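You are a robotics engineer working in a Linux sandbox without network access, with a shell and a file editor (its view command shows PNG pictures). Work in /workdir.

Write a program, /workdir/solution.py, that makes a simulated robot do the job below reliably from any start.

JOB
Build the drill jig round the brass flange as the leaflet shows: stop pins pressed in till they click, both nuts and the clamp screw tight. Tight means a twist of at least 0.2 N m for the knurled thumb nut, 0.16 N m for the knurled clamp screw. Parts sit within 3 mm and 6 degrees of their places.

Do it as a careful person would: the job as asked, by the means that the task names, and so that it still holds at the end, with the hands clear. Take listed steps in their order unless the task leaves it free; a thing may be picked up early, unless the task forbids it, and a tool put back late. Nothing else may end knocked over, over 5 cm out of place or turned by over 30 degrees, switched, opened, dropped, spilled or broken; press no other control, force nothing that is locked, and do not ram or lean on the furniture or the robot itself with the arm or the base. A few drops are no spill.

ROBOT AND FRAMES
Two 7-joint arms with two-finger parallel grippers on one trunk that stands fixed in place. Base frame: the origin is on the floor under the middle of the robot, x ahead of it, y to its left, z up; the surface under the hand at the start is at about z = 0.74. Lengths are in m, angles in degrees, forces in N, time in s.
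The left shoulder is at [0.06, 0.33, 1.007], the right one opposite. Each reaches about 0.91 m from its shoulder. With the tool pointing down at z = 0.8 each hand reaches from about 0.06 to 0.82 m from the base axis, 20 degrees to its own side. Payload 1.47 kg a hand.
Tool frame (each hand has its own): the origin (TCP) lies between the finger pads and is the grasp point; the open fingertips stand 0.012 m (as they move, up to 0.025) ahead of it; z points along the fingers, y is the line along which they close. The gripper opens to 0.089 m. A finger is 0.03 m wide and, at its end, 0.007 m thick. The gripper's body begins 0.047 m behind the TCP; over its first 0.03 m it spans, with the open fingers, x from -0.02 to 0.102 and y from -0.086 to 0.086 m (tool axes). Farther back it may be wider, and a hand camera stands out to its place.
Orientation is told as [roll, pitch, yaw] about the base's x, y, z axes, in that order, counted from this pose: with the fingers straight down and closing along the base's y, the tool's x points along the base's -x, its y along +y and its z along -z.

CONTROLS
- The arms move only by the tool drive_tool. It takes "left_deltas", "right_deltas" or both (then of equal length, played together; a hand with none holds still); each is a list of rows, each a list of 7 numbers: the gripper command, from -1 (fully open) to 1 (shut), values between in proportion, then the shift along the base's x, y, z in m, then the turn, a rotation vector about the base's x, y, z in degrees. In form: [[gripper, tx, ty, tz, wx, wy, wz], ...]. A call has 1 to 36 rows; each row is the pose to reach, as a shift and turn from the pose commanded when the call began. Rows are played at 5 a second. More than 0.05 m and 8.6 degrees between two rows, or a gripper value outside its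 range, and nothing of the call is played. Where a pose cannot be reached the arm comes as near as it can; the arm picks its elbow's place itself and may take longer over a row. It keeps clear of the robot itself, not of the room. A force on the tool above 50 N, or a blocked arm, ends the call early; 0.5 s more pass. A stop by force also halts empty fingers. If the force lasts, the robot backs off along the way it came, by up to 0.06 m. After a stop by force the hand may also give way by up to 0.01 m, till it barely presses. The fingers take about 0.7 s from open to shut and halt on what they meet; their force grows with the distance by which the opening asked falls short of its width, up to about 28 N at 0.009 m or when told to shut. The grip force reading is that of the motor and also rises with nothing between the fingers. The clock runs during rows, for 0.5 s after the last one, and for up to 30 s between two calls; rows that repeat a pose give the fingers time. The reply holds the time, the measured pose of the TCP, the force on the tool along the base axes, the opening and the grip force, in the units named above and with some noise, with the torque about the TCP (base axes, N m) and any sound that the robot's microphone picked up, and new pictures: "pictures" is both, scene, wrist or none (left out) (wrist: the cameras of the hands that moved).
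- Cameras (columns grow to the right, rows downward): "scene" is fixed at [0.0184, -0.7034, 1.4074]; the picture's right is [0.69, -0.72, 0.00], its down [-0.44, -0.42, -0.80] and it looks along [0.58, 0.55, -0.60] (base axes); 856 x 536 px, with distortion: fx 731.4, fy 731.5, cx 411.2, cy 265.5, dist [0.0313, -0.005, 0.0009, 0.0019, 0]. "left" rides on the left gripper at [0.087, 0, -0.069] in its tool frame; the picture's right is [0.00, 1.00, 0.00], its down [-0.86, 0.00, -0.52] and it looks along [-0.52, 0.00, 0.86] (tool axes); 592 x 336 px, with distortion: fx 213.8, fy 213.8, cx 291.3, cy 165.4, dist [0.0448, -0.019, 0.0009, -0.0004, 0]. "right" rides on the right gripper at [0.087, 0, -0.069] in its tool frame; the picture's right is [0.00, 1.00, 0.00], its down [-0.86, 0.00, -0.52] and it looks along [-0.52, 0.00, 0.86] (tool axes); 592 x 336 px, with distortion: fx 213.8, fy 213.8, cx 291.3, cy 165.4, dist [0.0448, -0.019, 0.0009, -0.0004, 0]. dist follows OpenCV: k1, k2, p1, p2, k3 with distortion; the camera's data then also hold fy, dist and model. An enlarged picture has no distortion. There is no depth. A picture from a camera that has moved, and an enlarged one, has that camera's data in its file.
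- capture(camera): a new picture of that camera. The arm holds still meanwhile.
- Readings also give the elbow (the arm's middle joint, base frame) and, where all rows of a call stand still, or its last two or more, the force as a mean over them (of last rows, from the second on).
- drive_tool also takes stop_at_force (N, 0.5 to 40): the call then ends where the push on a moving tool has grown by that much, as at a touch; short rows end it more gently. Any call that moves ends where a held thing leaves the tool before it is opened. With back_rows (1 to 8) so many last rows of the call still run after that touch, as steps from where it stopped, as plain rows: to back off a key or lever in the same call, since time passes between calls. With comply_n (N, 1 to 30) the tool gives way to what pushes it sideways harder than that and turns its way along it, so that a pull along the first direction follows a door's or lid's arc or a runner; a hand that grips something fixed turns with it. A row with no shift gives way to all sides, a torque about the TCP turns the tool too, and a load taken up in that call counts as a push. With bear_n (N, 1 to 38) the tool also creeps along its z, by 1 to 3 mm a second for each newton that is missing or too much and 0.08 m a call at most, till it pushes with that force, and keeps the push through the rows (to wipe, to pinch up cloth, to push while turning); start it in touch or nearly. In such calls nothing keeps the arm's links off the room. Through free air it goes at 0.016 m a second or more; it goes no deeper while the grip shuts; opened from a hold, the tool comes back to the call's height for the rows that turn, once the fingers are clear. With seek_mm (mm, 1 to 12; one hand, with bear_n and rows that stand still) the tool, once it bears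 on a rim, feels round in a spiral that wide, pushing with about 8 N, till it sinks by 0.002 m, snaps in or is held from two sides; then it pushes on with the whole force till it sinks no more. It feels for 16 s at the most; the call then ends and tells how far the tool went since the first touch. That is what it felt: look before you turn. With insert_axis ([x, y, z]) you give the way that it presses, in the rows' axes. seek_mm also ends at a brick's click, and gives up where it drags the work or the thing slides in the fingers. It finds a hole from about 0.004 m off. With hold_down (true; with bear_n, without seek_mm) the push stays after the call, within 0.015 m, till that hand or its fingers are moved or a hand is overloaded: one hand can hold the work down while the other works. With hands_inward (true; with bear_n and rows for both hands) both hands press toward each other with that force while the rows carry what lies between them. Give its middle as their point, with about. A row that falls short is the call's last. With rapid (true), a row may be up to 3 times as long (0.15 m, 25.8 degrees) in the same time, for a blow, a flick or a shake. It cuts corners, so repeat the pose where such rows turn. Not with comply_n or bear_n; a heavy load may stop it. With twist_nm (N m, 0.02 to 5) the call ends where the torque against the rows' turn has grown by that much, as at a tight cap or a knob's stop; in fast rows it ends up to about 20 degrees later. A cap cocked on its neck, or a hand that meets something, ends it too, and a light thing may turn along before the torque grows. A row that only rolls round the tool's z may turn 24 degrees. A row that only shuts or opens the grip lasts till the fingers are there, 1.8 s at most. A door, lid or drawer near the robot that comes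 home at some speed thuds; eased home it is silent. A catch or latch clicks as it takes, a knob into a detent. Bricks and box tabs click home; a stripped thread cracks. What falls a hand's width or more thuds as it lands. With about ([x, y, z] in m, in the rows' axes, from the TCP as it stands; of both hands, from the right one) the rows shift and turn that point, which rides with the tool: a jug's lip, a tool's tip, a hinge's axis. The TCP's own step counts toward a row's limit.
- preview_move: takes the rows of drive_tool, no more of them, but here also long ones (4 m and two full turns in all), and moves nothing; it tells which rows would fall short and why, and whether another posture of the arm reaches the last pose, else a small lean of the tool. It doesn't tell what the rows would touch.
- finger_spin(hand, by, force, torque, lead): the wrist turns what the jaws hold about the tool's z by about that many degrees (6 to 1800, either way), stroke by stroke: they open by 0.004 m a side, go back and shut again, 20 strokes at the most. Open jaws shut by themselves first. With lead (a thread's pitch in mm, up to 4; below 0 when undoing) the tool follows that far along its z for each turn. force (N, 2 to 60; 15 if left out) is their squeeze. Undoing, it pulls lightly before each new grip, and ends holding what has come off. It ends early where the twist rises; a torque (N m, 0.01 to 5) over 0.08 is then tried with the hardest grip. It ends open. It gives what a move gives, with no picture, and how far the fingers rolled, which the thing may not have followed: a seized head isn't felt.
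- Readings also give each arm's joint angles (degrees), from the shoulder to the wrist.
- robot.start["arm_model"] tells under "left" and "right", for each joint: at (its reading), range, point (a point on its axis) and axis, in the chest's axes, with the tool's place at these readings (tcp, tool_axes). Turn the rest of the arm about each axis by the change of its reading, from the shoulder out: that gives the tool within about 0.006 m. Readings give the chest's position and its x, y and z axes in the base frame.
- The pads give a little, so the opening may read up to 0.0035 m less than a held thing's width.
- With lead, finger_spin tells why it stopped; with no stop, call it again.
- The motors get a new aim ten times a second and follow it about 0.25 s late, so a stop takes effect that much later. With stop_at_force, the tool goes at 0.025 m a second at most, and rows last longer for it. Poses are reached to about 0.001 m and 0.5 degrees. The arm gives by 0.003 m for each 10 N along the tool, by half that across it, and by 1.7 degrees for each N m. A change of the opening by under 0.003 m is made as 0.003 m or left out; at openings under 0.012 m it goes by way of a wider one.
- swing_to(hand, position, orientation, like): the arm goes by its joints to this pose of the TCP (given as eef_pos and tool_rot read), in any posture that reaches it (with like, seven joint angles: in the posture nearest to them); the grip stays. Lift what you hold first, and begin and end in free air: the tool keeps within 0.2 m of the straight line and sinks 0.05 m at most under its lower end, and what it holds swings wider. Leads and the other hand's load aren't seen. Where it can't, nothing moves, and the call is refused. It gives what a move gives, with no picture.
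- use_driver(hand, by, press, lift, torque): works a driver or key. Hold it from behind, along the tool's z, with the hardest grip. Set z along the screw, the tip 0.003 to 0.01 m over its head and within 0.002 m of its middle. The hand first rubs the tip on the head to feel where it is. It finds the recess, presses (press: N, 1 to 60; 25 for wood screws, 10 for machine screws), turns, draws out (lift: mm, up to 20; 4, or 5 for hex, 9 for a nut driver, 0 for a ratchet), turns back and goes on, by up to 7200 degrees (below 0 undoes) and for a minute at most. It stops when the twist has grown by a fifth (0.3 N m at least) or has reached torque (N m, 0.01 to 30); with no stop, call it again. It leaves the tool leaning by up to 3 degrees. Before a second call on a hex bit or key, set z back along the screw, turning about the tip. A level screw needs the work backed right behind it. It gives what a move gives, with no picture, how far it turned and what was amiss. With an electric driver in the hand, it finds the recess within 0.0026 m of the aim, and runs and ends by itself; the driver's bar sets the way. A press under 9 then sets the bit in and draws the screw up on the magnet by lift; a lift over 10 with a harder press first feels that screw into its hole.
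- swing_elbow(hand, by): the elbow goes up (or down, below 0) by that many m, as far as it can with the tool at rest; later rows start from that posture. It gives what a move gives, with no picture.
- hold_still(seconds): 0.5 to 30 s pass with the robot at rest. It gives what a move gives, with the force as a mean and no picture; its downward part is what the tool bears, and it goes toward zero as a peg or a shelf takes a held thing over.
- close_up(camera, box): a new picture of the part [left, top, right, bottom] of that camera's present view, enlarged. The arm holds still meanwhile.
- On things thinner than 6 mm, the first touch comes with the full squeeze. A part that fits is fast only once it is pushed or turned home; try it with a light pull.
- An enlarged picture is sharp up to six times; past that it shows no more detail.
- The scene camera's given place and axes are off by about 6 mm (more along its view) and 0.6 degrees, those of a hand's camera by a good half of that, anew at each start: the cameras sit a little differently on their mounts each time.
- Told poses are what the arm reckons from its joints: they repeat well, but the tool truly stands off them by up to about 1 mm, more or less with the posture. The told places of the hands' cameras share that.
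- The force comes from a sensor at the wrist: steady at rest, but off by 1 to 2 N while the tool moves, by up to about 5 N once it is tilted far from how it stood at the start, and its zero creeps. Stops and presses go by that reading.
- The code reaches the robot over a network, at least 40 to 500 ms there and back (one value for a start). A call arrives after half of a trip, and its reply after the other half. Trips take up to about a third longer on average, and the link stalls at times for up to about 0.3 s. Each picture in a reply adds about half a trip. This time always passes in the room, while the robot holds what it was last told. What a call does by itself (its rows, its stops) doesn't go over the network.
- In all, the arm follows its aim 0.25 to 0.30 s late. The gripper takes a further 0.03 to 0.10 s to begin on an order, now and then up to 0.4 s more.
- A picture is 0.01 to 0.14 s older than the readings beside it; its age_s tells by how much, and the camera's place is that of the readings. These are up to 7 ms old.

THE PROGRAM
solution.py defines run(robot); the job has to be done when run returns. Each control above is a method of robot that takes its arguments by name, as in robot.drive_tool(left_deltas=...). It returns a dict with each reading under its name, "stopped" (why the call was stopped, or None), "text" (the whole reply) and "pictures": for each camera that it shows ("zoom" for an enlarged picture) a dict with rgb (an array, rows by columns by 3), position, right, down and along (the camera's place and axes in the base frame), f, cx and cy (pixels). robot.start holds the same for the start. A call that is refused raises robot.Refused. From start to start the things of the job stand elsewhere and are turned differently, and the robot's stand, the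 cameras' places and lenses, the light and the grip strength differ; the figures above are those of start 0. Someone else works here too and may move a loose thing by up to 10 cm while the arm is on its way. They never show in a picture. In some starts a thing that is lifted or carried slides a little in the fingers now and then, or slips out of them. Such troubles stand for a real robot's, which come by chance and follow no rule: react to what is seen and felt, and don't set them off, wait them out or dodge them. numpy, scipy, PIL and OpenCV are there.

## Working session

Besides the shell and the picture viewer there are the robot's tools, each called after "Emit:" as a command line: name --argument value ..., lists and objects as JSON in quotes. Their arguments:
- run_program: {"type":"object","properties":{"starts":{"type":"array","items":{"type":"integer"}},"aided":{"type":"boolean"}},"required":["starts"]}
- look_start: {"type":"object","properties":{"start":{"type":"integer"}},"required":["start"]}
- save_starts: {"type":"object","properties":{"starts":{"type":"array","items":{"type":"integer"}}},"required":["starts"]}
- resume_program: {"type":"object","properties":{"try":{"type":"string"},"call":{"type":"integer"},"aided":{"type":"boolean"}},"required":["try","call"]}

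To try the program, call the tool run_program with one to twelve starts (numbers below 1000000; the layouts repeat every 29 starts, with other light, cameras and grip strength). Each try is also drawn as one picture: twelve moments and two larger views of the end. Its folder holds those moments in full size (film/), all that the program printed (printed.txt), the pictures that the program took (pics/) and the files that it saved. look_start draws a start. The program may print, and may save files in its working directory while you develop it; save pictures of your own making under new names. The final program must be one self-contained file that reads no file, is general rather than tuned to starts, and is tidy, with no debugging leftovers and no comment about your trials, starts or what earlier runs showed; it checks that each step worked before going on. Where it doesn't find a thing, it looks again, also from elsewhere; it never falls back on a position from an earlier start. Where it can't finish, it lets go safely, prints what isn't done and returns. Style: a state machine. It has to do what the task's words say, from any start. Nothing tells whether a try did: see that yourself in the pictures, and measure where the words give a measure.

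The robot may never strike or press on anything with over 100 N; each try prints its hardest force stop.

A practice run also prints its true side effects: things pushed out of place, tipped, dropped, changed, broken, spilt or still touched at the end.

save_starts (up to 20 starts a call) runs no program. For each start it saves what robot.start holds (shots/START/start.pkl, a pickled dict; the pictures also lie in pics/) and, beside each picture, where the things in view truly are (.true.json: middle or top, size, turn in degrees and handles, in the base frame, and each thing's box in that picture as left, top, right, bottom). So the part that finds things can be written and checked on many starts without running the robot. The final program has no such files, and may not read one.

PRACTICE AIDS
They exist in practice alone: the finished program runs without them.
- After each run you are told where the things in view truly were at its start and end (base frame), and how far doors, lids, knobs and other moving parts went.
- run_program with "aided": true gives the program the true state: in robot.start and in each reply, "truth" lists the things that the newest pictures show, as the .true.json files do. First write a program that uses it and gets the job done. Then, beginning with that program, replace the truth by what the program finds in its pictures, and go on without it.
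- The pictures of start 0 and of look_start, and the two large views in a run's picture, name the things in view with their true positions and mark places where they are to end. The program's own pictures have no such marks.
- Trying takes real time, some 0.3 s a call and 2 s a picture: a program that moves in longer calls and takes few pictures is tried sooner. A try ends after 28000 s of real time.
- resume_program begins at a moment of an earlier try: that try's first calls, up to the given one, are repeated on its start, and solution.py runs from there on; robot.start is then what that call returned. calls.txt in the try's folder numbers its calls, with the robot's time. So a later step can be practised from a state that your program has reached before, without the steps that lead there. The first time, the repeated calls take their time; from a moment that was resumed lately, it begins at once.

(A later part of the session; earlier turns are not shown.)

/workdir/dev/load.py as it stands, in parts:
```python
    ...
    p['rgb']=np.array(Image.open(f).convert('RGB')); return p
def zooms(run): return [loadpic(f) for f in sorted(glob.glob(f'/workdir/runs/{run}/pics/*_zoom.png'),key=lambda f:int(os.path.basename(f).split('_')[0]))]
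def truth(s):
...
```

Emit:
run_program --starts '[119,121,123,124,125,127,130,132,133,134,138,144]'

```text
start 119: the program ran to its end; ended at 1601 s after 927 calls; force stops 1, the hardest at 50 N; side effects: none; picture: runs/027_start119/film.png
truly, at the start (base frame, m): jig base middle [0.545, -0.233, 0.78], turned -90.0 degrees; rest bar middle [0.401, -0.213, 0.748], turned -24.0 degrees; spacer pillar middle [0.56, 0.074, 0.76], turned 129.0 degrees; thick washer middle [0.496, -0.413, 0.774], turned -88.0 degrees; rest bar middle [0.756, -0.038, 0.766], turned -39.0 degrees; spacer pillar middle [0.474, -0.12, 0.76], turned 31.0 degrees; thick washer middle [0.498, -0.473, 0.774], turned -88.0 degrees; centre spigot middle [0.708, -0.114, 0.752], turned -161.0 degrees; brass flange middle [0.439, 0.042, 0.758], turned 162.0 degrees; clamp pad middle [0.713, 0.048, 0.747], turned -14.0 degrees; drill bush middle [0.588, -0.347, 0.754], turned 99.0 degrees; drill bush middle [0.452, -0.23, 0.754], turned -157.0 degrees; drill bush middle [0.39, -0.362, 0.754], turned -110.0 degrees; drill bush middle [0.434, -0.353, 0.754], turned 165.0 degrees; bush plate middle [0.713, -0.216, 0.761], turned -110.0 degrees; stop pin middle [0.628, -0.291, 0.746], turned 84.0 degrees
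truly, at the end (base frame, m): jig base middle [0.544, -0.233, 0.78], turned -90.0 degrees; rest bar middle [0.564, -0.232, 0.762], turned 90.0 degrees; spacer pillar middle [0.545, -0.167, 0.778], turned 82.0 degrees; thick washer middle [0.545, -0.167, 0.81], turned -44.0 degrees; rest bar middle [0.525, -0.233, 0.762], turned 90.0 degrees; spacer pillar middle [0.545, -0.299, 0.778], turned 1.0 degrees; thick washer middle [0.544, -0.299, 0.81], turned -75.0 degrees; centre spigot middle [0.544, -0.232, 0.763], turned 131.0 degrees; brass flange middle [0.545, -0.233, 0.778], turned -91.0 degrees; clamp pad middle [0.545, -0.233, 0.788], turned -45.0 degrees; drill bush middle [0.558, -0.258, 0.804], turned 160.0 degrees; drill bush middle [0.531, -0.206, 0.804], turned -127.0 degrees; drill bush middle [0.531, -0.259, 0.804], turned -178.0 degrees; drill bush middle [0.557, -0.206, 0.804], turned -180.0 degrees; bush plate middle [0.544, -0.232, 0.803], turned -90.0 degrees; stop pin middle [0.579, -0.253, 0.767], turned 105.0 degrees
rest bar 1: fitted
rest bar 2: fitted
spigot: fitted
stop pin 1: fitted
stop pin 2: fitted
flange: the flange has slipped from the fingers
flange: fitted
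clamp pad: fitted
pillar 1: fitted
pillar 2: fitted
bush plate: fitted
washer 1: fitted
washer 2: fitted
thumb nut 1: fitted
thumb nut 2: fitted
drill bush 1: fitted
drill bush 2: fitted
drill bush 3: the bush has slipped from the fingers
drill bush 3: fitted
drill bush 4: fitted
clamp screw: the screw has slipped from the fingers
clamp screw: fitted
The jig is built.

start 121: the program ran to its end; ended at 1834 s after 951 calls; force stops 0; side effects: none; picture: runs/027_start121/film.png
truly, at the start (base frame, m): jig base middle [0.595, -0.183, 0.78], turned -90.0 degrees; rest bar middle [0.507, -0.162, 0.748], turned 131.0 degrees; spacer pillar middle [0.677, -0.168, 0.76], turned 95.0 degrees; thick washer middle [0.565, -0.354, 0.774], turned -91.0 degrees; rest bar middle [0.74, 0.129, 0.748], turned 77.0 degrees; spacer pillar middle [0.645, 0.091, 0.76], turned 6.0 degrees; thick washer middle [0.564, -0.414, 0.774], turned -91.0 degrees; centre spigot middle [0.888, 0.088, 0.755], turned -68.0 degrees; brass flange middle [0.654, -0.028, 0.766], turned 162.0 degrees; clamp pad middle [0.532, -0.069, 0.747], turned -179.0 degrees; drill bush middle [0.464, -0.229, 0.754], turned -118.0 degrees; drill bush middle [0.689, -0.29, 0.754], turned -109.0 degrees; drill bush middle [0.437, -0.168, 0.754], turned 84.0 degrees; drill bush middle [0.662, -0.486, 0.754], turned -35.0 degrees; bush plate middle [0.757, -0.168, 0.761], turned -107.0 degrees; stop pin middle [0.456, -0.022, 0.746], turned -116.0 degrees
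truly, at the end (base frame, m): jig base middle [0.595, -0.183, 0.78], turned -90.0 degrees; rest bar middle [0.614, -0.183, 0.762], turned -89.0 degrees; spacer pillar middle [0.595, -0.249, 0.778], turned 79.0 degrees; thick washer middle [0.595, -0.249, 0.81], turned -86.0 degrees; rest bar middle [0.575, -0.183, 0.762], turned 90.0 degrees; spacer pillar middle [0.595, -0.117, 0.778], turned -26.0 degrees; thick washer middle [0.595, -0.117, 0.81], turned -76.0 degrees; centre spigot middle [0.594, -0.183, 0.763], turned -113.0 degrees; brass flange middle [0.595, -0.183, 0.778], turned 90.0 degrees; clamp pad middle [0.594, -0.183, 0.788], turned 106.0 degrees; drill bush middle [0.608, -0.157, 0.804], turned -132.0 degrees; drill bush middle [0.582, -0.209, 0.804], turned -152.0 degrees; drill bush middle [0.608, -0.209, 0.804], turned 69.0 degrees; drill bush middle [0.582, -0.156, 0.804], turned 26.0 degrees; bush plate middle [0.595, -0.183, 0.803], turned -90.0 degrees; stop pin middle [0.629, -0.163, 0.767], turned 121.0 degrees
rest bar 1: fitted
rest bar 2: the bar has slipped from the fingers
rest bar 2: fitted
spigot: the spigot is not where it was
spigot: the spigot is not where it was
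spigot: the spigot is not where it was
spigot: fitted
stop pin 1: fitted
stop pin 2: fitted
flange: fitted
clamp pad: fitted
pillar 1: fitted
pillar 2: fitted
bush plate: fitted
washer 1: fitted
washer 2: fitted
thumb nut 1: fitted
thumb nut 2: fitted
drill bush 1: fitted
drill bush 2: fitted
drill bush 3: fitted
drill bush 4: fitted
clamp screw: fitted
The jig is built.

start 123: the program ran to its end; ended at 1485 s after 831 calls; force stops 0; side effects: none; picture: runs/027_start123/film.png
truly, at the start (base frame, m): jig base middle [0.479, -0.202, 0.78], turned 116.0 degrees; rest bar middle [0.631, -0.233, 0.748], turned 85.0 degrees; spacer pillar middle [0.67, -0.067, 0.76], turned 153.0 degrees; thick washer middle [0.501, -0.353, 0.774], turned -90.0 degrees; rest bar middle [0.477, -0.033, 0.766], turned 159.0 degrees; spacer pillar middle [0.538, 0.018, 0.778], turned 93.0 degrees; thick washer middle [0.501, -0.413, 0.774], turned -90.0 degrees; centre spigot middle [0.613, 0.132, 0.755], turned -77.0 degrees; brass flange middle [0.501, 0.101, 0.759], turned 89.0 degrees; clamp pad middle [0.784, 0.06, 0.747], turned -170.0 degrees; drill bush middle [0.755, -0.089, 0.754], turned -140.0 degrees; drill bush middle [0.359, -0.248, 0.754], turned 152.0 degrees; drill bush middle [0.594, -0.294, 0.754], turned -165.0 degrees; drill bush middle [0.402, -0.364, 0.754], turned 123.0 degrees; bush plate middle [0.695, -0.183, 0.761], turned -90.0 degrees; stop pin middle [0.702, 0.125, 0.746], turned -5.0 degrees
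truly, at the end (base frame, m): jig base middle [0.479, -0.202, 0.78], turned 116.0 degrees; rest bar middle [0.497, -0.193, 0.762], turned -63.0 degrees; spacer pillar middle [0.508, -0.261, 0.778], turned 149.0 degrees; thick washer middle [0.449, -0.143, 0.81], turned -64.0 degrees; rest bar middle [0.461, -0.21, 0.762], turned 116.0 degrees; spacer pillar middle [0.449, -0.142, 0.778], turned 74.0 degrees; thick washer middle [0.508, -0.261, 0.81], turned -82.0 degrees; centre spigot middle [0.479, -0.202, 0.763], turned 40.0 degrees; brass flange middle [0.479, -0.202, 0.778], turned -64.0 degrees; clamp pad middle [0.479, -0.202, 0.788], turned 153.0 degrees; drill bush middle [0.455, -0.185, 0.804], turned -146.0 degrees; drill bush middle [0.502, -0.22, 0.804], turned -153.0 degrees; drill bush middle [0.478, -0.173, 0.804], turned 102.0 degrees; drill bush middle [0.479, -0.231, 0.804], turned 135.0 degrees; bush plate middle [0.478, -0.202, 0.803], turned 117.0 degrees; stop pin middle [0.456, -0.235, 0.767], turned 101.0 degrees
rest bar 1: fitted
rest bar 2: fitted
spigot: fitted
stop pin 1: fitted
stop pin 2: the pin needs another grip
stop pin 2: fitted
flange: the right hand was stopped: stopped in row 9 (right hand): the force on the tool changed by as much as was asked; the commanded pose now lies on the row's line, as far along as the tool got
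flange: fitted
clamp pad: the fingers have not closed on the pad as they should
clamp pad: fitted
pillar 1: fitted
pillar 2: fitted
bush plate: fitted
washer 1: fitted
washer 2: fitted
thumb nut 1: fitted
thumb nut 2: fitted
drill bush 1: fitted
drill bush 2: fitted
drill bush 3: fitted
drill bush 4: fitted
clamp screw: fitted
The jig is built.

start 124: the program ran to its end; ended at 1721 s after 916 calls; force stops 0; side effects: none; picture: runs/027_start124/film.png
truly, at the start (base frame, m): jig base middle [0.504, -0.131, 0.78], turned -174.0 degrees; rest bar middle [0.73, -0.006, 0.766], turned -45.0 degrees; spacer pillar middle [0.615, 0.095, 0.75], turned -178.0 degrees; thick washer middle [0.553, -0.367, 0.774], turned -89.0 degrees; rest bar middle [0.571, -0.024, 0.766], turned 124.0 degrees; spacer pillar middle [0.577, 0.069, 0.778], turned -57.0 degrees; thick washer middle [0.555, -0.427, 0.774], turned -89.0 degrees; centre spigot middle [0.85, 0.072, 0.755], turned 70.0 degrees; brass flange middle [0.456, -0.006, 0.748], turned 121.0 degrees; clamp pad middle [0.604, -0.246, 0.747], turned 153.0 degrees; drill bush middle [0.647, -0.297, 0.754], turned 141.0 degrees; drill bush middle [0.628, -0.186, 0.754], turned -177.0 degrees; drill bush middle [0.493, -0.231, 0.754], turned -167.0 degrees; drill bush middle [0.702, -0.299, 0.754], turned -154.0 degrees; bush plate middle [0.745, -0.183, 0.761], turned -90.0 degrees; stop pin middle [0.681, -0.135, 0.746], turned -145.0 degrees
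truly, at the end (base frame, m): jig base middle [0.504, -0.131, 0.78], turned -174.0 degrees; rest bar middle [0.502, -0.112, 0.762], turned -175.0 degrees; spacer pillar middle [0.57, -0.125, 0.778], turned 173.0 degrees; thick washer middle [0.569, -0.125, 0.81], turned -66.0 degrees; rest bar middle [0.505, -0.15, 0.762], turned -174.0 degrees; spacer pillar middle [0.439, -0.138, 0.778], turned -82.0 degrees; thick washer middle [0.439, -0.138, 0.81], turned -53.0 degrees; centre spigot middle [0.504, -0.131, 0.763], turned 44.0 degrees; brass flange middle [0.505, -0.131, 0.778], turned -175.0 degrees; clamp pad middle [0.505, -0.131, 0.788], turned 158.0 degrees; drill bush middle [0.48, -0.146, 0.804], turned 40.0 degrees; drill bush middle [0.529, -0.115, 0.804], turned -172.0 degrees; drill bush middle [0.531, -0.142, 0.804], turned 79.0 degrees; drill bush middle [0.477, -0.12, 0.804], turned -134.0 degrees; bush plate middle [0.504, -0.131, 0.803], turned -175.0 degrees; stop pin middle [0.487, -0.168, 0.767], turned 111.0 degrees
rest bar 1: fitted
rest bar 2: fitted
spigot: fitted
stop pin 1: fitted
stop pin 2: fitted
flange: the flange has slipped from the fingers
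flange: fitted
clamp pad: fitted
pillar 1: fitted
pillar 2: fitted
bush plate: fitted
washer 1: fitted
washer 2: fitted
thumb nut 1: fitted
thumb nut 2: fitted
drill bush 1: fitted
drill bush 2: the bush has slipped from the fingers
drill bush 2: fitted
drill bush 3: fitted
drill bush 4: fitted
clamp screw: the screw is not where it was
clamp screw: fitted
The jig is built.

start 125: the program ran to its end; ended at 1541 s after 825 calls; force stops 0; side effects: none; picture: runs/027_start125/film.png
truly, at the start (base frame, m): jig base middle [0.492, -0.201, 0.78], turned -174.0 degrees; rest bar middle [0.834, 0.088, 0.748], turned 20.0 degrees; spacer pillar middle [0.586, -0.073, 0.76], turned -175.0 degrees; thick washer middle [0.566, -0.361, 0.774], turned -92.0 degrees; rest bar middle [0.557, -0.115, 0.748], turned 17.0 degrees; spacer pillar middle [0.564, 0.136, 0.76], turned -91.0 degrees; thick washer middle [0.564, -0.421, 0.774], turned -92.0 degrees; centre spigot middle [0.76, 0.117, 0.755], turned 160.0 degrees; brass flange middle [0.489, -0.045, 0.748], turned -81.0 degrees; clamp pad middle [0.655, -0.291, 0.747], turned -82.0 degrees; drill bush middle [0.672, -0.224, 0.754], turned -67.0 degrees; drill bush middle [0.551, -0.321, 0.755], turned 12.0 degrees; drill bush middle [0.366, -0.337, 0.754], turned 106.0 degrees; drill bush middle [0.652, -0.149, 0.754], turned 45.0 degrees; bush plate middle [0.758, -0.166, 0.761], turned -95.0 degrees; stop pin middle [0.698, -0.106, 0.746], turned 81.0 degrees
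truly, at the end (base frame, m): jig base middle [0.492, -0.201, 0.78], turned -174.0 degrees; rest bar middle [0.491, -0.182, 0.762], turned 7.0 degrees; spacer pillar middle [0.427, -0.208, 0.778], turned 177.0 degrees; thick washer middle [0.427, -0.208, 0.81], turned -72.0 degrees; rest bar middle [0.495, -0.221, 0.762], turned 6.0 degrees; spacer pillar middle [0.558, -0.194, 0.778], turned -159.0 degrees; thick washer middle [0.558, -0.194, 0.81], turned -72.0 degrees; centre spigot middle [0.493, -0.201, 0.763], turned 150.0 degrees; brass flange middle [0.493, -0.201, 0.778], turned 6.0 degrees; clamp pad middle [0.493, -0.201, 0.788], turned -61.0 degrees; drill bush middle [0.464, -0.191, 0.804], turned -55.0 degrees; drill bush middle [0.467, -0.217, 0.804], turned -73.0 degrees; drill bush middle [0.517, -0.185, 0.804], turned 127.0 degrees; drill bush middle [0.519, -0.212, 0.804], turned -54.0 degrees; bush plate middle [0.492, -0.201, 0.803], turned -174.0 degrees; stop pin middle [0.516, -0.234, 0.767], turned -136.0 degrees
rest bar 1: fitted
rest bar 2: the bar has slipped from the fingers
rest bar 2: fitted
spigot: fitted
stop pin 1: the pin has slipped from the fingers
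stop pin 1: fitted
stop pin 2: fitted
flange: fitted
clamp pad: fitted
pillar 1: fitted
pillar 2: fitted
bush plate: fitted
washer 1: fitted
washer 2: fitted
thumb nut 1: fitted
thumb nut 2: fitted
drill bush 1: fitted
drill bush 2: fitted
drill bush 3: fitted
drill bush 4: fitted
clamp screw: fitted
The jig is built.

start 127: the program ran to its end; ended at 1429 s after 760 calls; force stops 0; side effects: none; picture: runs/027_start127/film.png
truly, at the start (base frame, m): jig base middle [0.545, -0.233, 0.78], turned -90.0 degrees; rest bar middle [0.678, 0.006, 0.766], turned -161.0 degrees; spacer pillar middle [0.698, -0.107, 0.76], turned -48.0 degrees; thick washer middle [0.479, -0.41, 0.774], turned -91.0 degrees; rest bar middle [0.688, 0.085, 0.748], turned 24.0 degrees; spacer pillar middle [0.64, -0.249, 0.76], turned 161.0 degrees; thick washer middle [0.478, -0.47, 0.774], turned -91.0 degrees; centre spigot middle [0.437, -0.065, 0.755], turned 54.0 degrees; brass flange middle [0.534, -0.045, 0.766], turned 151.0 degrees; clamp pad middle [0.529, 0.054, 0.747], turned -15.0 degrees; drill bush middle [0.382, -0.32, 0.754], turned -164.0 degrees; drill bush middle [0.641, -0.178, 0.754], turned 101.0 degrees; drill bush middle [0.415, -0.427, 0.754], turned 140.0 degrees; drill bush middle [0.759, -0.302, 0.754], turned 39.0 degrees; bush plate middle [0.699, -0.247, 0.761], turned -91.0 degrees; stop pin middle [0.616, -0.105, 0.746], turned -178.0 degrees
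truly, at the end (base frame, m): jig base middle [0.544, -0.233, 0.78], turned -90.0 degrees; rest bar middle [0.564, -0.233, 0.762], turned -90.0 degrees; spacer pillar middle [0.545, -0.298, 0.778], turned -63.0 degrees; rest bar middle [0.525, -0.233, 0.762], turned 90.0 degrees; spacer pillar middle [0.545, -0.167, 0.778], turned 147.0 degrees; thick washer middle [0.545, -0.299, 0.81], turned -78.0 degrees; centre spigot middle [0.544, -0.233, 0.763], turned 38.0 degrees; brass flange middle [0.544, -0.233, 0.778], turned 90.0 degrees; clamp pad middle [0.545, -0.233, 0.788], turned -90.0 degrees; drill bush middle [0.532, -0.259, 0.804], turned 151.0 degrees; drill bush middle [0.558, -0.206, 0.804], turned 86.0 degrees; drill bush middle [0.532, -0.207, 0.804], turned -160.0 degrees; drill bush middle [0.558, -0.259, 0.804], turned -105.0 degrees; bush plate middle [0.545, -0.233, 0.803], turned -90.0 degrees; stop pin middle [0.579, -0.213, 0.767], turned 105.0 degrees; stop pin middle [0.579, -0.253, 0.767], turned 105.0 degrees
rest bar 1: fitted
rest bar 2: fitted
spigot: fitted
stop pin 1: fitted
stop pin 2: fitted
flange: fitted
clamp pad: fitted
pillar 1: fitted
pillar 2: fitted
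bush plate: fitted
washer 1: fitted
washer 2: fitted
thumb nut 1: fitted
thumb nut 2: fitted
drill bush 1: fitted
drill bush 2: fitted
drill bush 3: fitted
drill bush 4: the fingers have not closed on the bush as they should
drill bush 4: fitted
clamp screw: fitted
The jig is built.

start 130: the program ran to its end; ended at 1442 s after 864 calls; force stops 0; side effects: none; picture: runs/027_start130/film.png
truly, at the start (base frame, m): jig base middle [0.443, -0.267, 0.78], turned -119.0 degrees; rest bar middle [0.477, -0.128, 0.766], turned -180.0 degrees; spacer pillar middle [0.514, -0.055, 0.778], turned 162.0 degrees; thick washer middle [0.501, -0.453, 0.774], turned -90.0 degrees; rest bar middle [0.631, -0.309, 0.748], turned -81.0 degrees; spacer pillar middle [0.593, -0.171, 0.76], turned -41.0 degrees; thick washer middle [0.501, -0.513, 0.774], turned -90.0 degrees; centre spigot middle [0.4, -0.104, 0.755], turned -100.0 degrees; brass flange middle [0.649, -0.014, 0.763], turned 32.0 degrees; clamp pad middle [0.739, -0.167, 0.747], turned 49.0 degrees; drill bush middle [0.614, -0.362, 0.754], turned -37.0 degrees; drill bush middle [0.66, -0.569, 0.749], turned 30.0 degrees; drill bush middle [0.634, -0.223, 0.754], turned 124.0 degrees; drill bush middle [0.436, -0.457, 0.754], turned -125.0 degrees; bush plate middle [0.726, -0.292, 0.761], turned -96.0 degrees; stop pin middle [0.498, 0.02, 0.746], turned 144.0 degrees
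truly, at the end (base frame, m): jig base middle [0.442, -0.266, 0.78], turned -119.0 degrees; rest bar middle [0.459, -0.276, 0.762], turned -119.0 degrees; spacer pillar middle [0.411, -0.324, 0.778], turned 104.0 degrees; thick washer middle [0.411, -0.324, 0.81], turned -96.0 degrees; rest bar middle [0.425, -0.257, 0.762], turned 61.0 degrees; spacer pillar middle [0.474, -0.208, 0.778], turned -10.0 degrees; thick washer middle [0.474, -0.208, 0.81], turned -61.0 degrees; centre spigot middle [0.442, -0.266, 0.763], turned -117.0 degrees; brass flange middle [0.442, -0.267, 0.778], turned 61.0 degrees; clamp pad middle [0.442, -0.267, 0.788], turned -25.0 degrees; drill bush middle [0.44, -0.295, 0.804], turned -22.0 degrees; drill bush middle [0.443, -0.237, 0.804], turned 61.0 degrees; drill bush middle [0.466, -0.25, 0.804], turned 155.0 degrees; drill bush middle [0.418, -0.283, 0.804], turned -153.0 degrees; bush plate middle [0.442, -0.266, 0.803], turned -119.0 degrees; stop pin middle [0.463, -0.301, 0.767], turned 91.0 degrees
rest bar 1: fitted
rest bar 2: fitted
spigot: fitted
stop pin 1: fitted
stop pin 2: fitted
flange: fitted
clamp pad: fitted
pillar 1: fitted
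pillar 2: fitted
bush plate: the plate has slipped from the fingers
bush plate: the plate would not go in
bush plate: the base is not where it was
bush plate: the plate has slipped from the fingers
bush plate: fitted
washer 1: fitted
washer 2: fitted
thumb nut 1: fitted
thumb nut 2: fitted
drill bush 1: fitted
drill bush 2: fitted
drill bush 3: fitted
drill bush 4: fitted
clamp screw: fitted
The jig is built.

start 132: the program ran to its end; ended at 1677 s after 861 calls; force stops 1, the hardest at 50 N; side effects: none; picture: runs/027_start132/film.png
truly, at the start (base frame, m): jig base middle [0.595, -0.183, 0.78], turned -90.0 degrees; rest bar middle [0.485, -0.203, 0.748], turned 120.0 degrees; spacer pillar middle [0.66, 0.113, 0.76], turned 177.0 degrees; thick washer middle [0.551, -0.353, 0.774], turned -90.0 degrees; rest bar middle [0.778, 0.101, 0.748], turned 0.0 degrees; spacer pillar middle [0.693, -0.212, 0.76], turned 80.0 degrees; thick washer middle [0.551, -0.413, 0.774], turned -90.0 degrees; centre spigot middle [0.806, -0.082, 0.755], turned -135.0 degrees; brass flange middle [0.476, 0.054, 0.748], turned -1.0 degrees; clamp pad middle [0.696, -0.066, 0.747], turned -60.0 degrees; drill bush middle [0.422, -0.23, 0.754], turned 16.0 degrees; drill bush middle [0.423, -0.286, 0.754], turned 34.0 degrees; drill bush middle [0.889, -0.438, 0.754], turned -112.0 degrees; drill bush middle [0.489, -0.346, 0.749], turned -54.0 degrees; bush plate middle [0.751, -0.202, 0.761], turned -92.0 degrees; stop pin middle [0.562, 0.122, 0.746], turned 38.0 degrees
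truly, at the end (base frame, m): jig base middle [0.594, -0.183, 0.78], turned -90.0 degrees; rest bar middle [0.614, -0.182, 0.762], turned -90.0 degrees; spacer pillar middle [0.595, -0.117, 0.778], turned 132.0 degrees; thick washer middle [0.595, -0.249, 0.81], turned -105.0 degrees; rest bar middle [0.575, -0.183, 0.762], turned 90.0 degrees; spacer pillar middle [0.595, -0.249, 0.778], turned 63.0 degrees; thick washer middle [0.595, -0.117, 0.81], turned -77.0 degrees; centre spigot middle [0.594, -0.183, 0.763], turned 97.0 degrees; brass flange middle [0.594, -0.183, 0.778], turned -90.0 degrees; clamp pad middle [0.594, -0.183, 0.788], turned -135.0 degrees; drill bush middle [0.581, -0.156, 0.804], turned 45.0 degrees; drill bush middle [0.607, -0.157, 0.804], turned 35.0 degrees; drill bush middle [0.608, -0.209, 0.804], turned -143.0 degrees; drill bush middle [0.581, -0.209, 0.804], turned 30.0 degrees; bush plate middle [0.594, -0.182, 0.803], turned -90.0 degrees; stop pin middle [0.629, -0.203, 0.767], turned 105.0 degrees
rest bar 1: fitted
rest bar 2: fitted
spigot: the spigot is not where it was
spigot: fitted
stop pin 1: fitted
stop pin 2: fitted
flange: fitted
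clamp pad: fitted
pillar 1: fitted
pillar 2: fitted
bush plate: fitted
washer 1: fitted
washer 2: fitted
thumb nut 1: fitted
thumb nut 2: fitted
drill bush 1: fitted
drill bush 2: fitted
drill bush 3: fitted
drill bush 4: fitted
clamp screw: fitted
The jig is built.

start 133: the program ran to its end; ended at 1397 s after 793 calls; force stops 0; side effects: none; picture: runs/027_start133/film.png
truly, at the start (base frame, m): jig base middle [0.595, -0.183, 0.78], turned -90.0 degrees; rest bar middle [0.554, -0.053, 0.748], turned 177.0 degrees; spacer pillar middle [0.653, 0.047, 0.778], turned 108.0 degrees; thick washer middle [0.567, -0.37, 0.774], turned -91.0 degrees; rest bar middle [0.699, 0.11, 0.748], turned 178.0 degrees; spacer pillar middle [0.723, 0.014, 0.778], turned -141.0 degrees; thick washer middle [0.566, -0.43, 0.774], turned -91.0 degrees; centre spigot middle [0.443, -0.073, 0.752], turned 178.0 degrees; brass flange middle [0.425, 0.056, 0.76], turned 88.0 degrees; clamp pad middle [0.749, 0.062, 0.747], turned -39.0 degrees; drill bush middle [0.459, -0.208, 0.754], turned -5.0 degrees; drill bush middle [0.81, -0.283, 0.754], turned -113.0 degrees; drill bush middle [0.509, -0.238, 0.754], turned -55.0 degrees; drill bush middle [0.45, -0.391, 0.754], turned -87.0 degrees; bush plate middle [0.743, -0.181, 0.761], turned -91.0 degrees; stop pin middle [0.679, -0.139, 0.746], turned -24.0 degrees
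truly, at the end (base frame, m): jig base middle [0.594, -0.183, 0.78], turned -90.0 degrees; rest bar middle [0.575, -0.183, 0.762], turned -90.0 degrees; spacer pillar middle [0.595, -0.248, 0.778], turned 78.0 degrees; thick washer middle [0.594, -0.117, 0.81], turned -75.0 degrees; rest bar middle [0.614, -0.183, 0.762], turned -90.0 degrees; spacer pillar middle [0.595, -0.117, 0.778], turned 172.0 degrees; thick washer middle [0.595, -0.249, 0.81], turned -75.0 degrees; centre spigot middle [0.594, -0.183, 0.763], turned 30.0 degrees; brass flange middle [0.595, -0.183, 0.778], turned -90.0 degrees; clamp pad middle [0.595, -0.183, 0.788], turned -69.0 degrees; drill bush middle [0.582, -0.156, 0.804], turned 25.0 degrees; drill bush middle [0.608, -0.208, 0.804], turned -157.0 degrees; drill bush middle [0.608, -0.156, 0.804], turned -71.0 degrees; drill bush middle [0.582, -0.209, 0.804], turned -118.0 degrees; bush plate middle [0.595, -0.182, 0.803], turned -90.0 degrees; stop pin middle [0.629, -0.163, 0.767], turned 105.0 degrees
rest bar 1: fitted
rest bar 2: fitted
spigot: the fingers have not closed on the spigot as they should
spigot: fitted
stop pin 1: fitted
stop pin 2: fitted
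flange: fitted
clamp pad: fitted
pillar 1: fitted
pillar 2: fitted
bush plate: fitted
washer 1: fitted
washer 2: fitted
thumb nut 1: fitted
thumb nut 2: fitted
drill bush 1: fitted
drill bush 2: fitted
drill bush 3: fitted
drill bush 4: fitted
clamp screw: fitted
The jig is built.

start 134: the program ran to its end; ended at 1355 s after 644 calls; force stops 0; side effects: none; picture: runs/027_start134/film.png
truly, at the start (base frame, m): jig base middle [0.545, -0.283, 0.78], turned -90.0 degrees; rest bar middle [0.419, -0.219, 0.748], turned -137.0 degrees; spacer pillar middle [0.683, -0.07, 0.778], turned 26.0 degrees; thick washer middle [0.501, -0.453, 0.774], turned -90.0 degrees; rest bar middle [0.574, 0.025, 0.748], turned 130.0 degrees; spacer pillar middle [0.468, -0.244, 0.76], turned 76.0 degrees; thick washer middle [0.501, -0.513, 0.774], turned -90.0 degrees; centre spigot middle [0.446, -0.152, 0.755], turned -94.0 degrees; brass flange middle [0.487, -0.001, 0.76], turned 88.0 degrees; clamp pad middle [0.76, -0.318, 0.747], turned -2.0 degrees; drill bush middle [0.464, -0.284, 0.754], turned -94.0 degrees; drill bush middle [0.382, -0.269, 0.754], turned 95.0 degrees; drill bush middle [0.557, -0.561, 0.754], turned 44.0 degrees; drill bush middle [0.451, -0.396, 0.754], turned 178.0 degrees; bush plate middle [0.672, -0.264, 0.761], turned -84.0 degrees; stop pin middle [0.54, -0.162, 0.746], turned 176.0 degrees
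truly, at the end (base frame, m): jig base middle [0.545, -0.283, 0.78], turned -90.0 degrees; rest bar middle [0.564, -0.282, 0.762], turned -90.0 degrees; spacer pillar middle [0.545, -0.349, 0.778], turned -4.0 degrees; thick washer middle [0.545, -0.349, 0.81], turned -92.0 degrees; rest bar middle [0.525, -0.283, 0.762], turned -90.0 degrees; spacer pillar middle [0.545, -0.217, 0.778], turned 77.0 degrees; thick washer middle [0.544, -0.217, 0.81], turned -64.0 degrees; centre spigot middle [0.544, -0.283, 0.763], turned -110.0 degrees; brass flange middle [0.545, -0.283, 0.778], turned -90.0 degrees; clamp pad middle [0.544, -0.283, 0.788], turned -63.0 degrees; drill bush middle [0.532, -0.31, 0.804], turned -139.0 degrees; drill bush middle [0.531, -0.257, 0.804], turned 124.0 degrees; drill bush middle [0.558, -0.31, 0.804], turned 149.0 degrees; drill bush middle [0.558, -0.257, 0.804], turned -167.0 degrees; bush plate middle [0.544, -0.283, 0.803], turned -90.0 degrees; stop pin middle [0.579, -0.263, 0.767], turned 90.0 degrees
rest bar 1: fitted
rest bar 2: fitted
spigot: fitted
stop pin 1: fitted
stop pin 2: fitted
flange: fitted
clamp pad: fitted
pillar 1: fitted
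pillar 2: fitted
bush plate: fitted
washer 1: fitted
washer 2: fitted
thumb nut 1: fitted
thumb nut 2: fitted
drill bush 1: fitted
drill bush 2: fitted
drill bush 3: fitted
drill bush 4: fitted
clamp screw: fitted
The jig is built.

start 138: the program ran to its end; ended at 1669 s after 799 calls; force stops 0; side effects: none; picture: runs/027_start138/film.png
truly, at the start (base frame, m): jig base middle [0.547, -0.198, 0.78], turned -5.0 degrees; rest bar middle [0.628, 0.005, 0.766], turned 79.0 degrees; spacer pillar middle [0.62, 0.054, 0.76], turned 39.0 degrees; thick washer middle [0.494, -0.38, 0.774], turned -90.0 degrees; rest bar middle [0.672, -0.122, 0.748], turned 46.0 degrees; spacer pillar middle [0.76, -0.308, 0.76], turned -127.0 degrees; thick washer middle [0.494, -0.44, 0.774], turned -90.0 degrees; centre spigot middle [0.413, -0.101, 0.755], turned 5.0 degrees; brass flange middle [0.42, 0.022, 0.748], turned -101.0 degrees; clamp pad middle [0.724, -0.119, 0.747], turned -113.0 degrees; drill bush middle [0.427, -0.286, 0.754], turned -2.0 degrees; drill bush middle [0.367, -0.327, 0.754], turned -54.0 degrees; drill bush middle [0.624, -0.5, 0.754], turned -79.0 degrees; drill bush middle [0.309, -0.317, 0.754], turned -146.0 degrees; bush plate middle [0.698, -0.244, 0.761], turned -88.0 degrees; stop pin middle [0.519, 0.063, 0.746], turned -130.0 degrees
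truly, at the end (base frame, m): jig base middle [0.547, -0.198, 0.78], turned -5.0 degrees; rest bar middle [0.549, -0.178, 0.762], turned 175.0 degrees; spacer pillar middle [0.613, -0.203, 0.778], turned 20.0 degrees; thick washer middle [0.482, -0.192, 0.81], turned -65.0 degrees; rest bar middle [0.546, -0.217, 0.762], turned 175.0 degrees; spacer pillar middle [0.481, -0.192, 0.778], turned 154.0 degrees; thick washer middle [0.612, -0.203, 0.81], turned -66.0 degrees; centre spigot middle [0.547, -0.198, 0.763], turned -11.0 degrees; brass flange middle [0.547, -0.198, 0.778], turned 175.0 degrees; drill bush middle [0.52, -0.208, 0.804], turned 7.0 degrees; drill bush middle [0.572, -0.212, 0.804], turned -44.0 degrees; drill bush middle [0.522, -0.182, 0.804], turned -85.0 degrees; drill bush middle [0.574, -0.187, 0.804], turned -60.0 degrees; bush plate middle [0.547, -0.197, 0.803], turned -5.0 degrees; stop pin middle [0.57, -0.165, 0.767], turned 115.0 degrees; stop pin middle [0.53, -0.161, 0.767], turned 115.0 degrees
rest bar 1: fitted
rest bar 2: the fingers have not closed on the bar as they should
rest bar 2: fitted
spigot: fitted
stop pin 1: fitted
stop pin 2: fitted
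flange: fitted
clamp pad: fitted
pillar 1: fitted
pillar 2: fitted
bush plate: fitted
washer 1: fitted
washer 2: fitted
thumb nut 1: fitted
thumb nut 2: fitted
drill bush 1: fitted
drill bush 2: fitted
drill bush 3: no bush is to be had
drill bush 3: fitted
drill bush 4: fitted
clamp screw: fitted
The jig is built.

start 144: the program ran to its end; ended at 1869 s after 992 calls; force stops 0; side effects: none; picture: runs/027_start144/film.png
truly, at the start (base frame, m): jig base middle [0.545, -0.183, 0.78], turned -90.0 degrees; rest bar middle [0.745, 0.028, 0.766], turned 28.0 degrees; spacer pillar middle [0.746, 0.112, 0.76], turned -154.0 degrees; thick washer middle [0.511, -0.367, 0.774], turned -88.0 degrees; rest bar middle [0.409, -0.206, 0.748], turned -141.0 degrees; spacer pillar middle [0.622, -0.259, 0.76], turned 87.0 degrees; thick washer middle [0.513, -0.427, 0.774], turned -88.0 degrees; centre spigot middle [0.461, -0.281, 0.755], turned -1.0 degrees; brass flange middle [0.413, -0.088, 0.748], turned -44.0 degrees; clamp pad middle [0.422, 0.054, 0.747], turned 21.0 degrees; drill bush middle [0.436, -0.375, 0.754], turned 109.0 degrees; drill bush middle [0.588, -0.31, 0.754], turned -15.0 degrees; drill bush middle [0.35, -0.244, 0.754], turned -43.0 degrees; drill bush middle [0.41, -0.432, 0.754], turned -169.0 degrees; bush plate middle [0.708, -0.182, 0.761], turned -112.0 degrees; stop pin middle [0.493, -0.061, 0.746], turned 180.0 degrees
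truly, at the end (base frame, m): jig base middle [0.545, -0.183, 0.78], turned -90.0 degrees; rest bar middle [0.525, -0.183, 0.762], turned 90.0 degrees; spacer pillar middle [0.545, -0.117, 0.778], turned 158.0 degrees; thick washer middle [0.545, -0.117, 0.81], turned -84.0 degrees; rest bar middle [0.564, -0.182, 0.762], turned -90.0 degrees; spacer pillar middle [0.545, -0.249, 0.778], turned 86.0 degrees; thick washer middle [0.545, -0.249, 0.81], turned -44.0 degrees; centre spigot middle [0.545, -0.183, 0.763], turned 14.0 degrees; brass flange middle [0.545, -0.183, 0.778], turned -90.0 degrees; clamp pad middle [0.546, -0.183, 0.788], turned -9.0 degrees; drill bush middle [0.558, -0.208, 0.804], turned 56.0 degrees; drill bush middle [0.531, -0.209, 0.804], turned -151.0 degrees; drill bush middle [0.532, -0.156, 0.804], turned -6.0 degrees; drill bush middle [0.558, -0.156, 0.804], turned -111.0 degrees; bush plate middle [0.545, -0.182, 0.803], turned -90.0 degrees; stop pin middle [0.579, -0.203, 0.767], turned 62.0 degrees
rest bar 1: fitted
rest bar 2: fitted
spigot: fitted
stop pin 1: fitted
stop pin 2: the pin needs another grip
stop pin 2: the left hand was stopped: stopped in row 9 (left hand): the force on the tool changed by as much as was asked; the commanded pose now lies on the row's line, as far along as the tool got
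stop pin 2: fitted
flange: fitted
clamp pad: fitted
pillar 1: fitted
pillar 2: fitted
bush plate: fitted
washer 1: fitted
washer 2: fitted
thumb nut 1: fitted
thumb nut 2: fitted
drill bush 1: the bush has slipped from the fingers
drill bush 1: fitted
drill bush 2: the bush has slipped from the fingers
drill bush 2: fitted
drill bush 3: fitted
drill bush 4: swing_to was refused: it found no way there; nothing moved
drill bush 4: fitted
clamp screw: fitted
The jig is built.
```

```bash
cd /workdir; cmp solution.py tmp/solution_027.py && echo same; ls -d runs/027_*; ls runs/027_*119* | head; wc -l solution.py; grep -n -i -E "open\(|truth|pickle|start [0-9]|trial|debug|import " solution.py | head -30
```

```text
same
runs/027_start119
runs/027_start121
runs/027_start123
runs/027_start124
runs/027_start125
runs/027_start127
runs/027_start130
runs/027_start132
runs/027_start133
runs/027_start134
runs/027_start138
runs/027_start144
calls.txt
film
film.png
pics
printed.txt
solution.py
2340 solution.py
14:import contextlib
15:import functools
16:import itertools
18:import cv2
19:import numpy as np
20:from scipy.spatial.transform import Rotation
1421:def trial(arm, part, grip, obstacles):
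1441:    tried = (trial(arm, part, grip, obstacles) for grip in grips)
1534:            grip, arm = next(((grip, arm) for grip, arm in choices if trial(arm, there, grip, obstacles)), (None, None))
1579:        able = ((grip, arm) for grip, arm in choices if all(trial(arm, stage, grip, obstacles) for stage in stages))
1608:        if trial(arm, there.at(raised(there.T, 0.004)), grip, obstacles):
2070:        if np.linalg.norm(seen.middle - part.middle) > 0.003 and not trial(arm, seen, grip, others):
```

View /workdir/runs/027_start119/film.png

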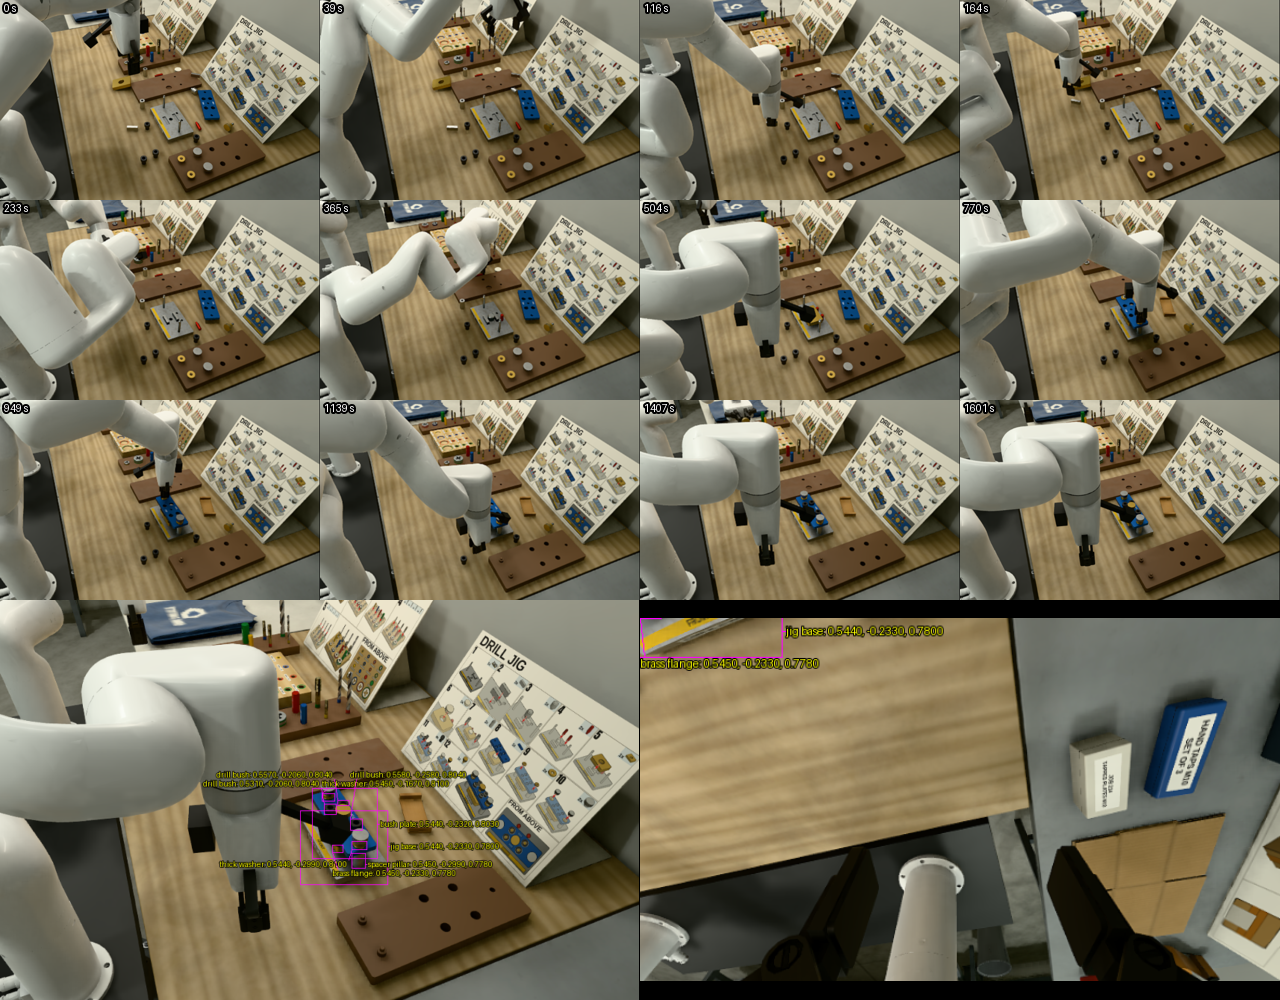

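```bash
cd /workdir; ls runs/027_start119/film; ls runs/027_start119/pics | tail -8; for d in runs/027_*; do echo $d $(tail -1 $d/printed.txt) $(ls $d/pics/*.png | tail -1); done; sed -n 1,14p solution.py
```

```text
00_0s.png
01_39s.png
02_116s.png
03_164s.png
04_233s.png
05_365s.png
06_504s.png
07_770s.png
08_949s.png
09_1139s.png
10_1407s.png
11_1601s.png
966_zoom.json
966_zoom.png
967_zoom.json
967_zoom.png
976_zoom.json
976_zoom.png
985_zoom.json
985_zoom.png
runs/027_start119 The jig is built. runs/027_start119/pics/985_zoom.png
runs/027_start121 The jig is built. runs/027_start121/pics/993_zoom.png
runs/027_start123 The jig is built. runs/027_start123/pics/886_zoom.png
runs/027_start124 The jig is built. runs/027_start124/pics/975_zoom.png
runs/027_start125 The jig is built. runs/027_start125/pics/881_zoom.png
runs/027_start127 The jig is built. runs/027_start127/pics/814_zoom.png
runs/027_start130 The jig is built. runs/027_start130/pics/919_zoom.png
runs/027_start132 The jig is built. runs/027_start132/pics/918_zoom.png
runs/027_start133 The jig is built. runs/027_start133/pics/846_zoom.png
runs/027_start134 The jig is built. runs/027_start134/pics/697_zoom.png
runs/027_start138 The jig is built. runs/027_start138/pics/856_zoom.png
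runs/027_start144 The jig is built. runs/027_start144/pics/996_zoom.png
"""Builds the drill jig round the brass flange, in the order of the leaflet.

Things are found by their colours in the pictures of the hand cameras, and measured by fitting the edges of their
models. The right hand fits every part from above. A part that it cannot take that way is first handed to it by the
left hand, set down elsewhere or drawn clear. The usual run of the states is:

    prepare -> survey -> calibrate -> take_stock -> choose
    choose -> fetch -> (hand_over) -> bring -> insert -> (start_thread -> tighten) -> check -> accept -> choose
    fetch -> set_down or drag -> choose          check -> press or tighten -> check          choose -> finish

Trouble in any state leads by way of recover to a new survey, and to the end if it comes too often.
"""

import contextlib
```

```bash
cd /workdir; python - <<'E'
import glob,re,cv2,numpy as np
ims=[]
for d in sorted(glob.glob('runs/027_*')):
    fs=sorted(glob.glob(d+'/pics/*_zoom.png'),key=lambda f:int(re.findall(r'(\d+)_zoom',f)[0]))
    im=cv2.imread(fs[-1]); print(fs[-1],im.shape)
    im=cv2.resize(im,(520,int(520*im.shape[0]/im.shape[1])))
    c=np.zeros((300,520,3),np.uint8); h=min(300,im.shape[0]); c[:h]=im[:h]
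    cv2.putText(c,d[-3:],(5,22),0,0.7,(0,255,255),2); ims.append(c)
cv2.imwrite('tmp/ends_027.png',np.vstack([np.hstack(ims[i:i+3]) for i in range(0,12,3)]))
E
for d in runs/027_*; do echo "== $d"; grep -v -i -E "is in place|fitted" $d/printed.txt | head -14; done
```

```text
runs/027_start119/pics/985_zoom.png (335, 592, 3)
runs/027_start121/pics/1010_zoom.png (335, 592, 3)
runs/027_start123/pics/886_zoom.png (335, 592, 3)
runs/027_start124/pics/975_zoom.png (335, 592, 3)
runs/027_start125/pics/881_zoom.png (335, 592, 3)
runs/027_start127/pics/814_zoom.png (335, 592, 3)
runs/027_start130/pics/919_zoom.png (335, 592, 3)
runs/027_start132/pics/918_zoom.png (335, 592, 3)
runs/027_start133/pics/846_zoom.png (335, 592, 3)
runs/027_start134/pics/697_zoom.png (335, 592, 3)
runs/027_start138/pics/856_zoom.png (335, 592, 3)
runs/027_start144/pics/1053_zoom.png (335, 592, 3)
== runs/027_start119
flange: the flange has slipped from the fingers
drill bush 3: the bush has slipped from the fingers
clamp screw: the screw has slipped from the fingers
The jig is built.
== runs/027_start121
rest bar 2: the bar has slipped from the fingers
spigot: the spigot is not where it was
spigot: the spigot is not where it was
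spigot: the spigot is not where it was
The jig is built.
== runs/027_start123
stop pin 2: the pin needs another grip
flange: the right hand was stopped: stopped in row 9 (right hand): the force on the tool changed by as much as was asked; the commanded pose now lies on the row's line, as far along as the tool got
clamp pad: the fingers have not closed on the pad as they should
The jig is built.
== runs/027_start124
flange: the flange has slipped from the fingers
drill bush 2: the bush has slipped from the fingers
clamp screw: the screw is not where it was
The jig is built.
== runs/027_start125
rest bar 2: the bar has slipped from the fingers
stop pin 1: the pin has slipped from the fingers
The jig is built.
== runs/027_start127
drill bush 4: the fingers have not closed on the bush as they should
The jig is built.
== runs/027_start130
bush plate: the plate has slipped from the fingers
bush plate: the plate would not go in
bush plate: the base is not where it was
bush plate: the plate has slipped from the fingers
The jig is built.
== runs/027_start132
spigot: the spigot is not where it was
The jig is built.
== runs/027_start133
spigot: the fingers have not closed on the spigot as they should
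The jig is built.
== runs/027_start134
The jig is built.
== runs/027_start138
rest bar 2: the fingers have not closed on the bar as they should
drill bush 3: no bush is to be had
The jig is built.
== runs/027_start144
stop pin 2: the pin needs another grip
stop pin 2: the left hand was stopped: stopped in row 9 (left hand): the force on the tool changed by as much as was asked; the commanded pose now lies on the row's line, as far along as the tool got
drill bush 1: the bush has slipped from the fingers
drill bush 2: the bush has slipped from the fingers
drill bush 4: swing_to was refused: it found no way there; nothing moved
The jig is built.
```

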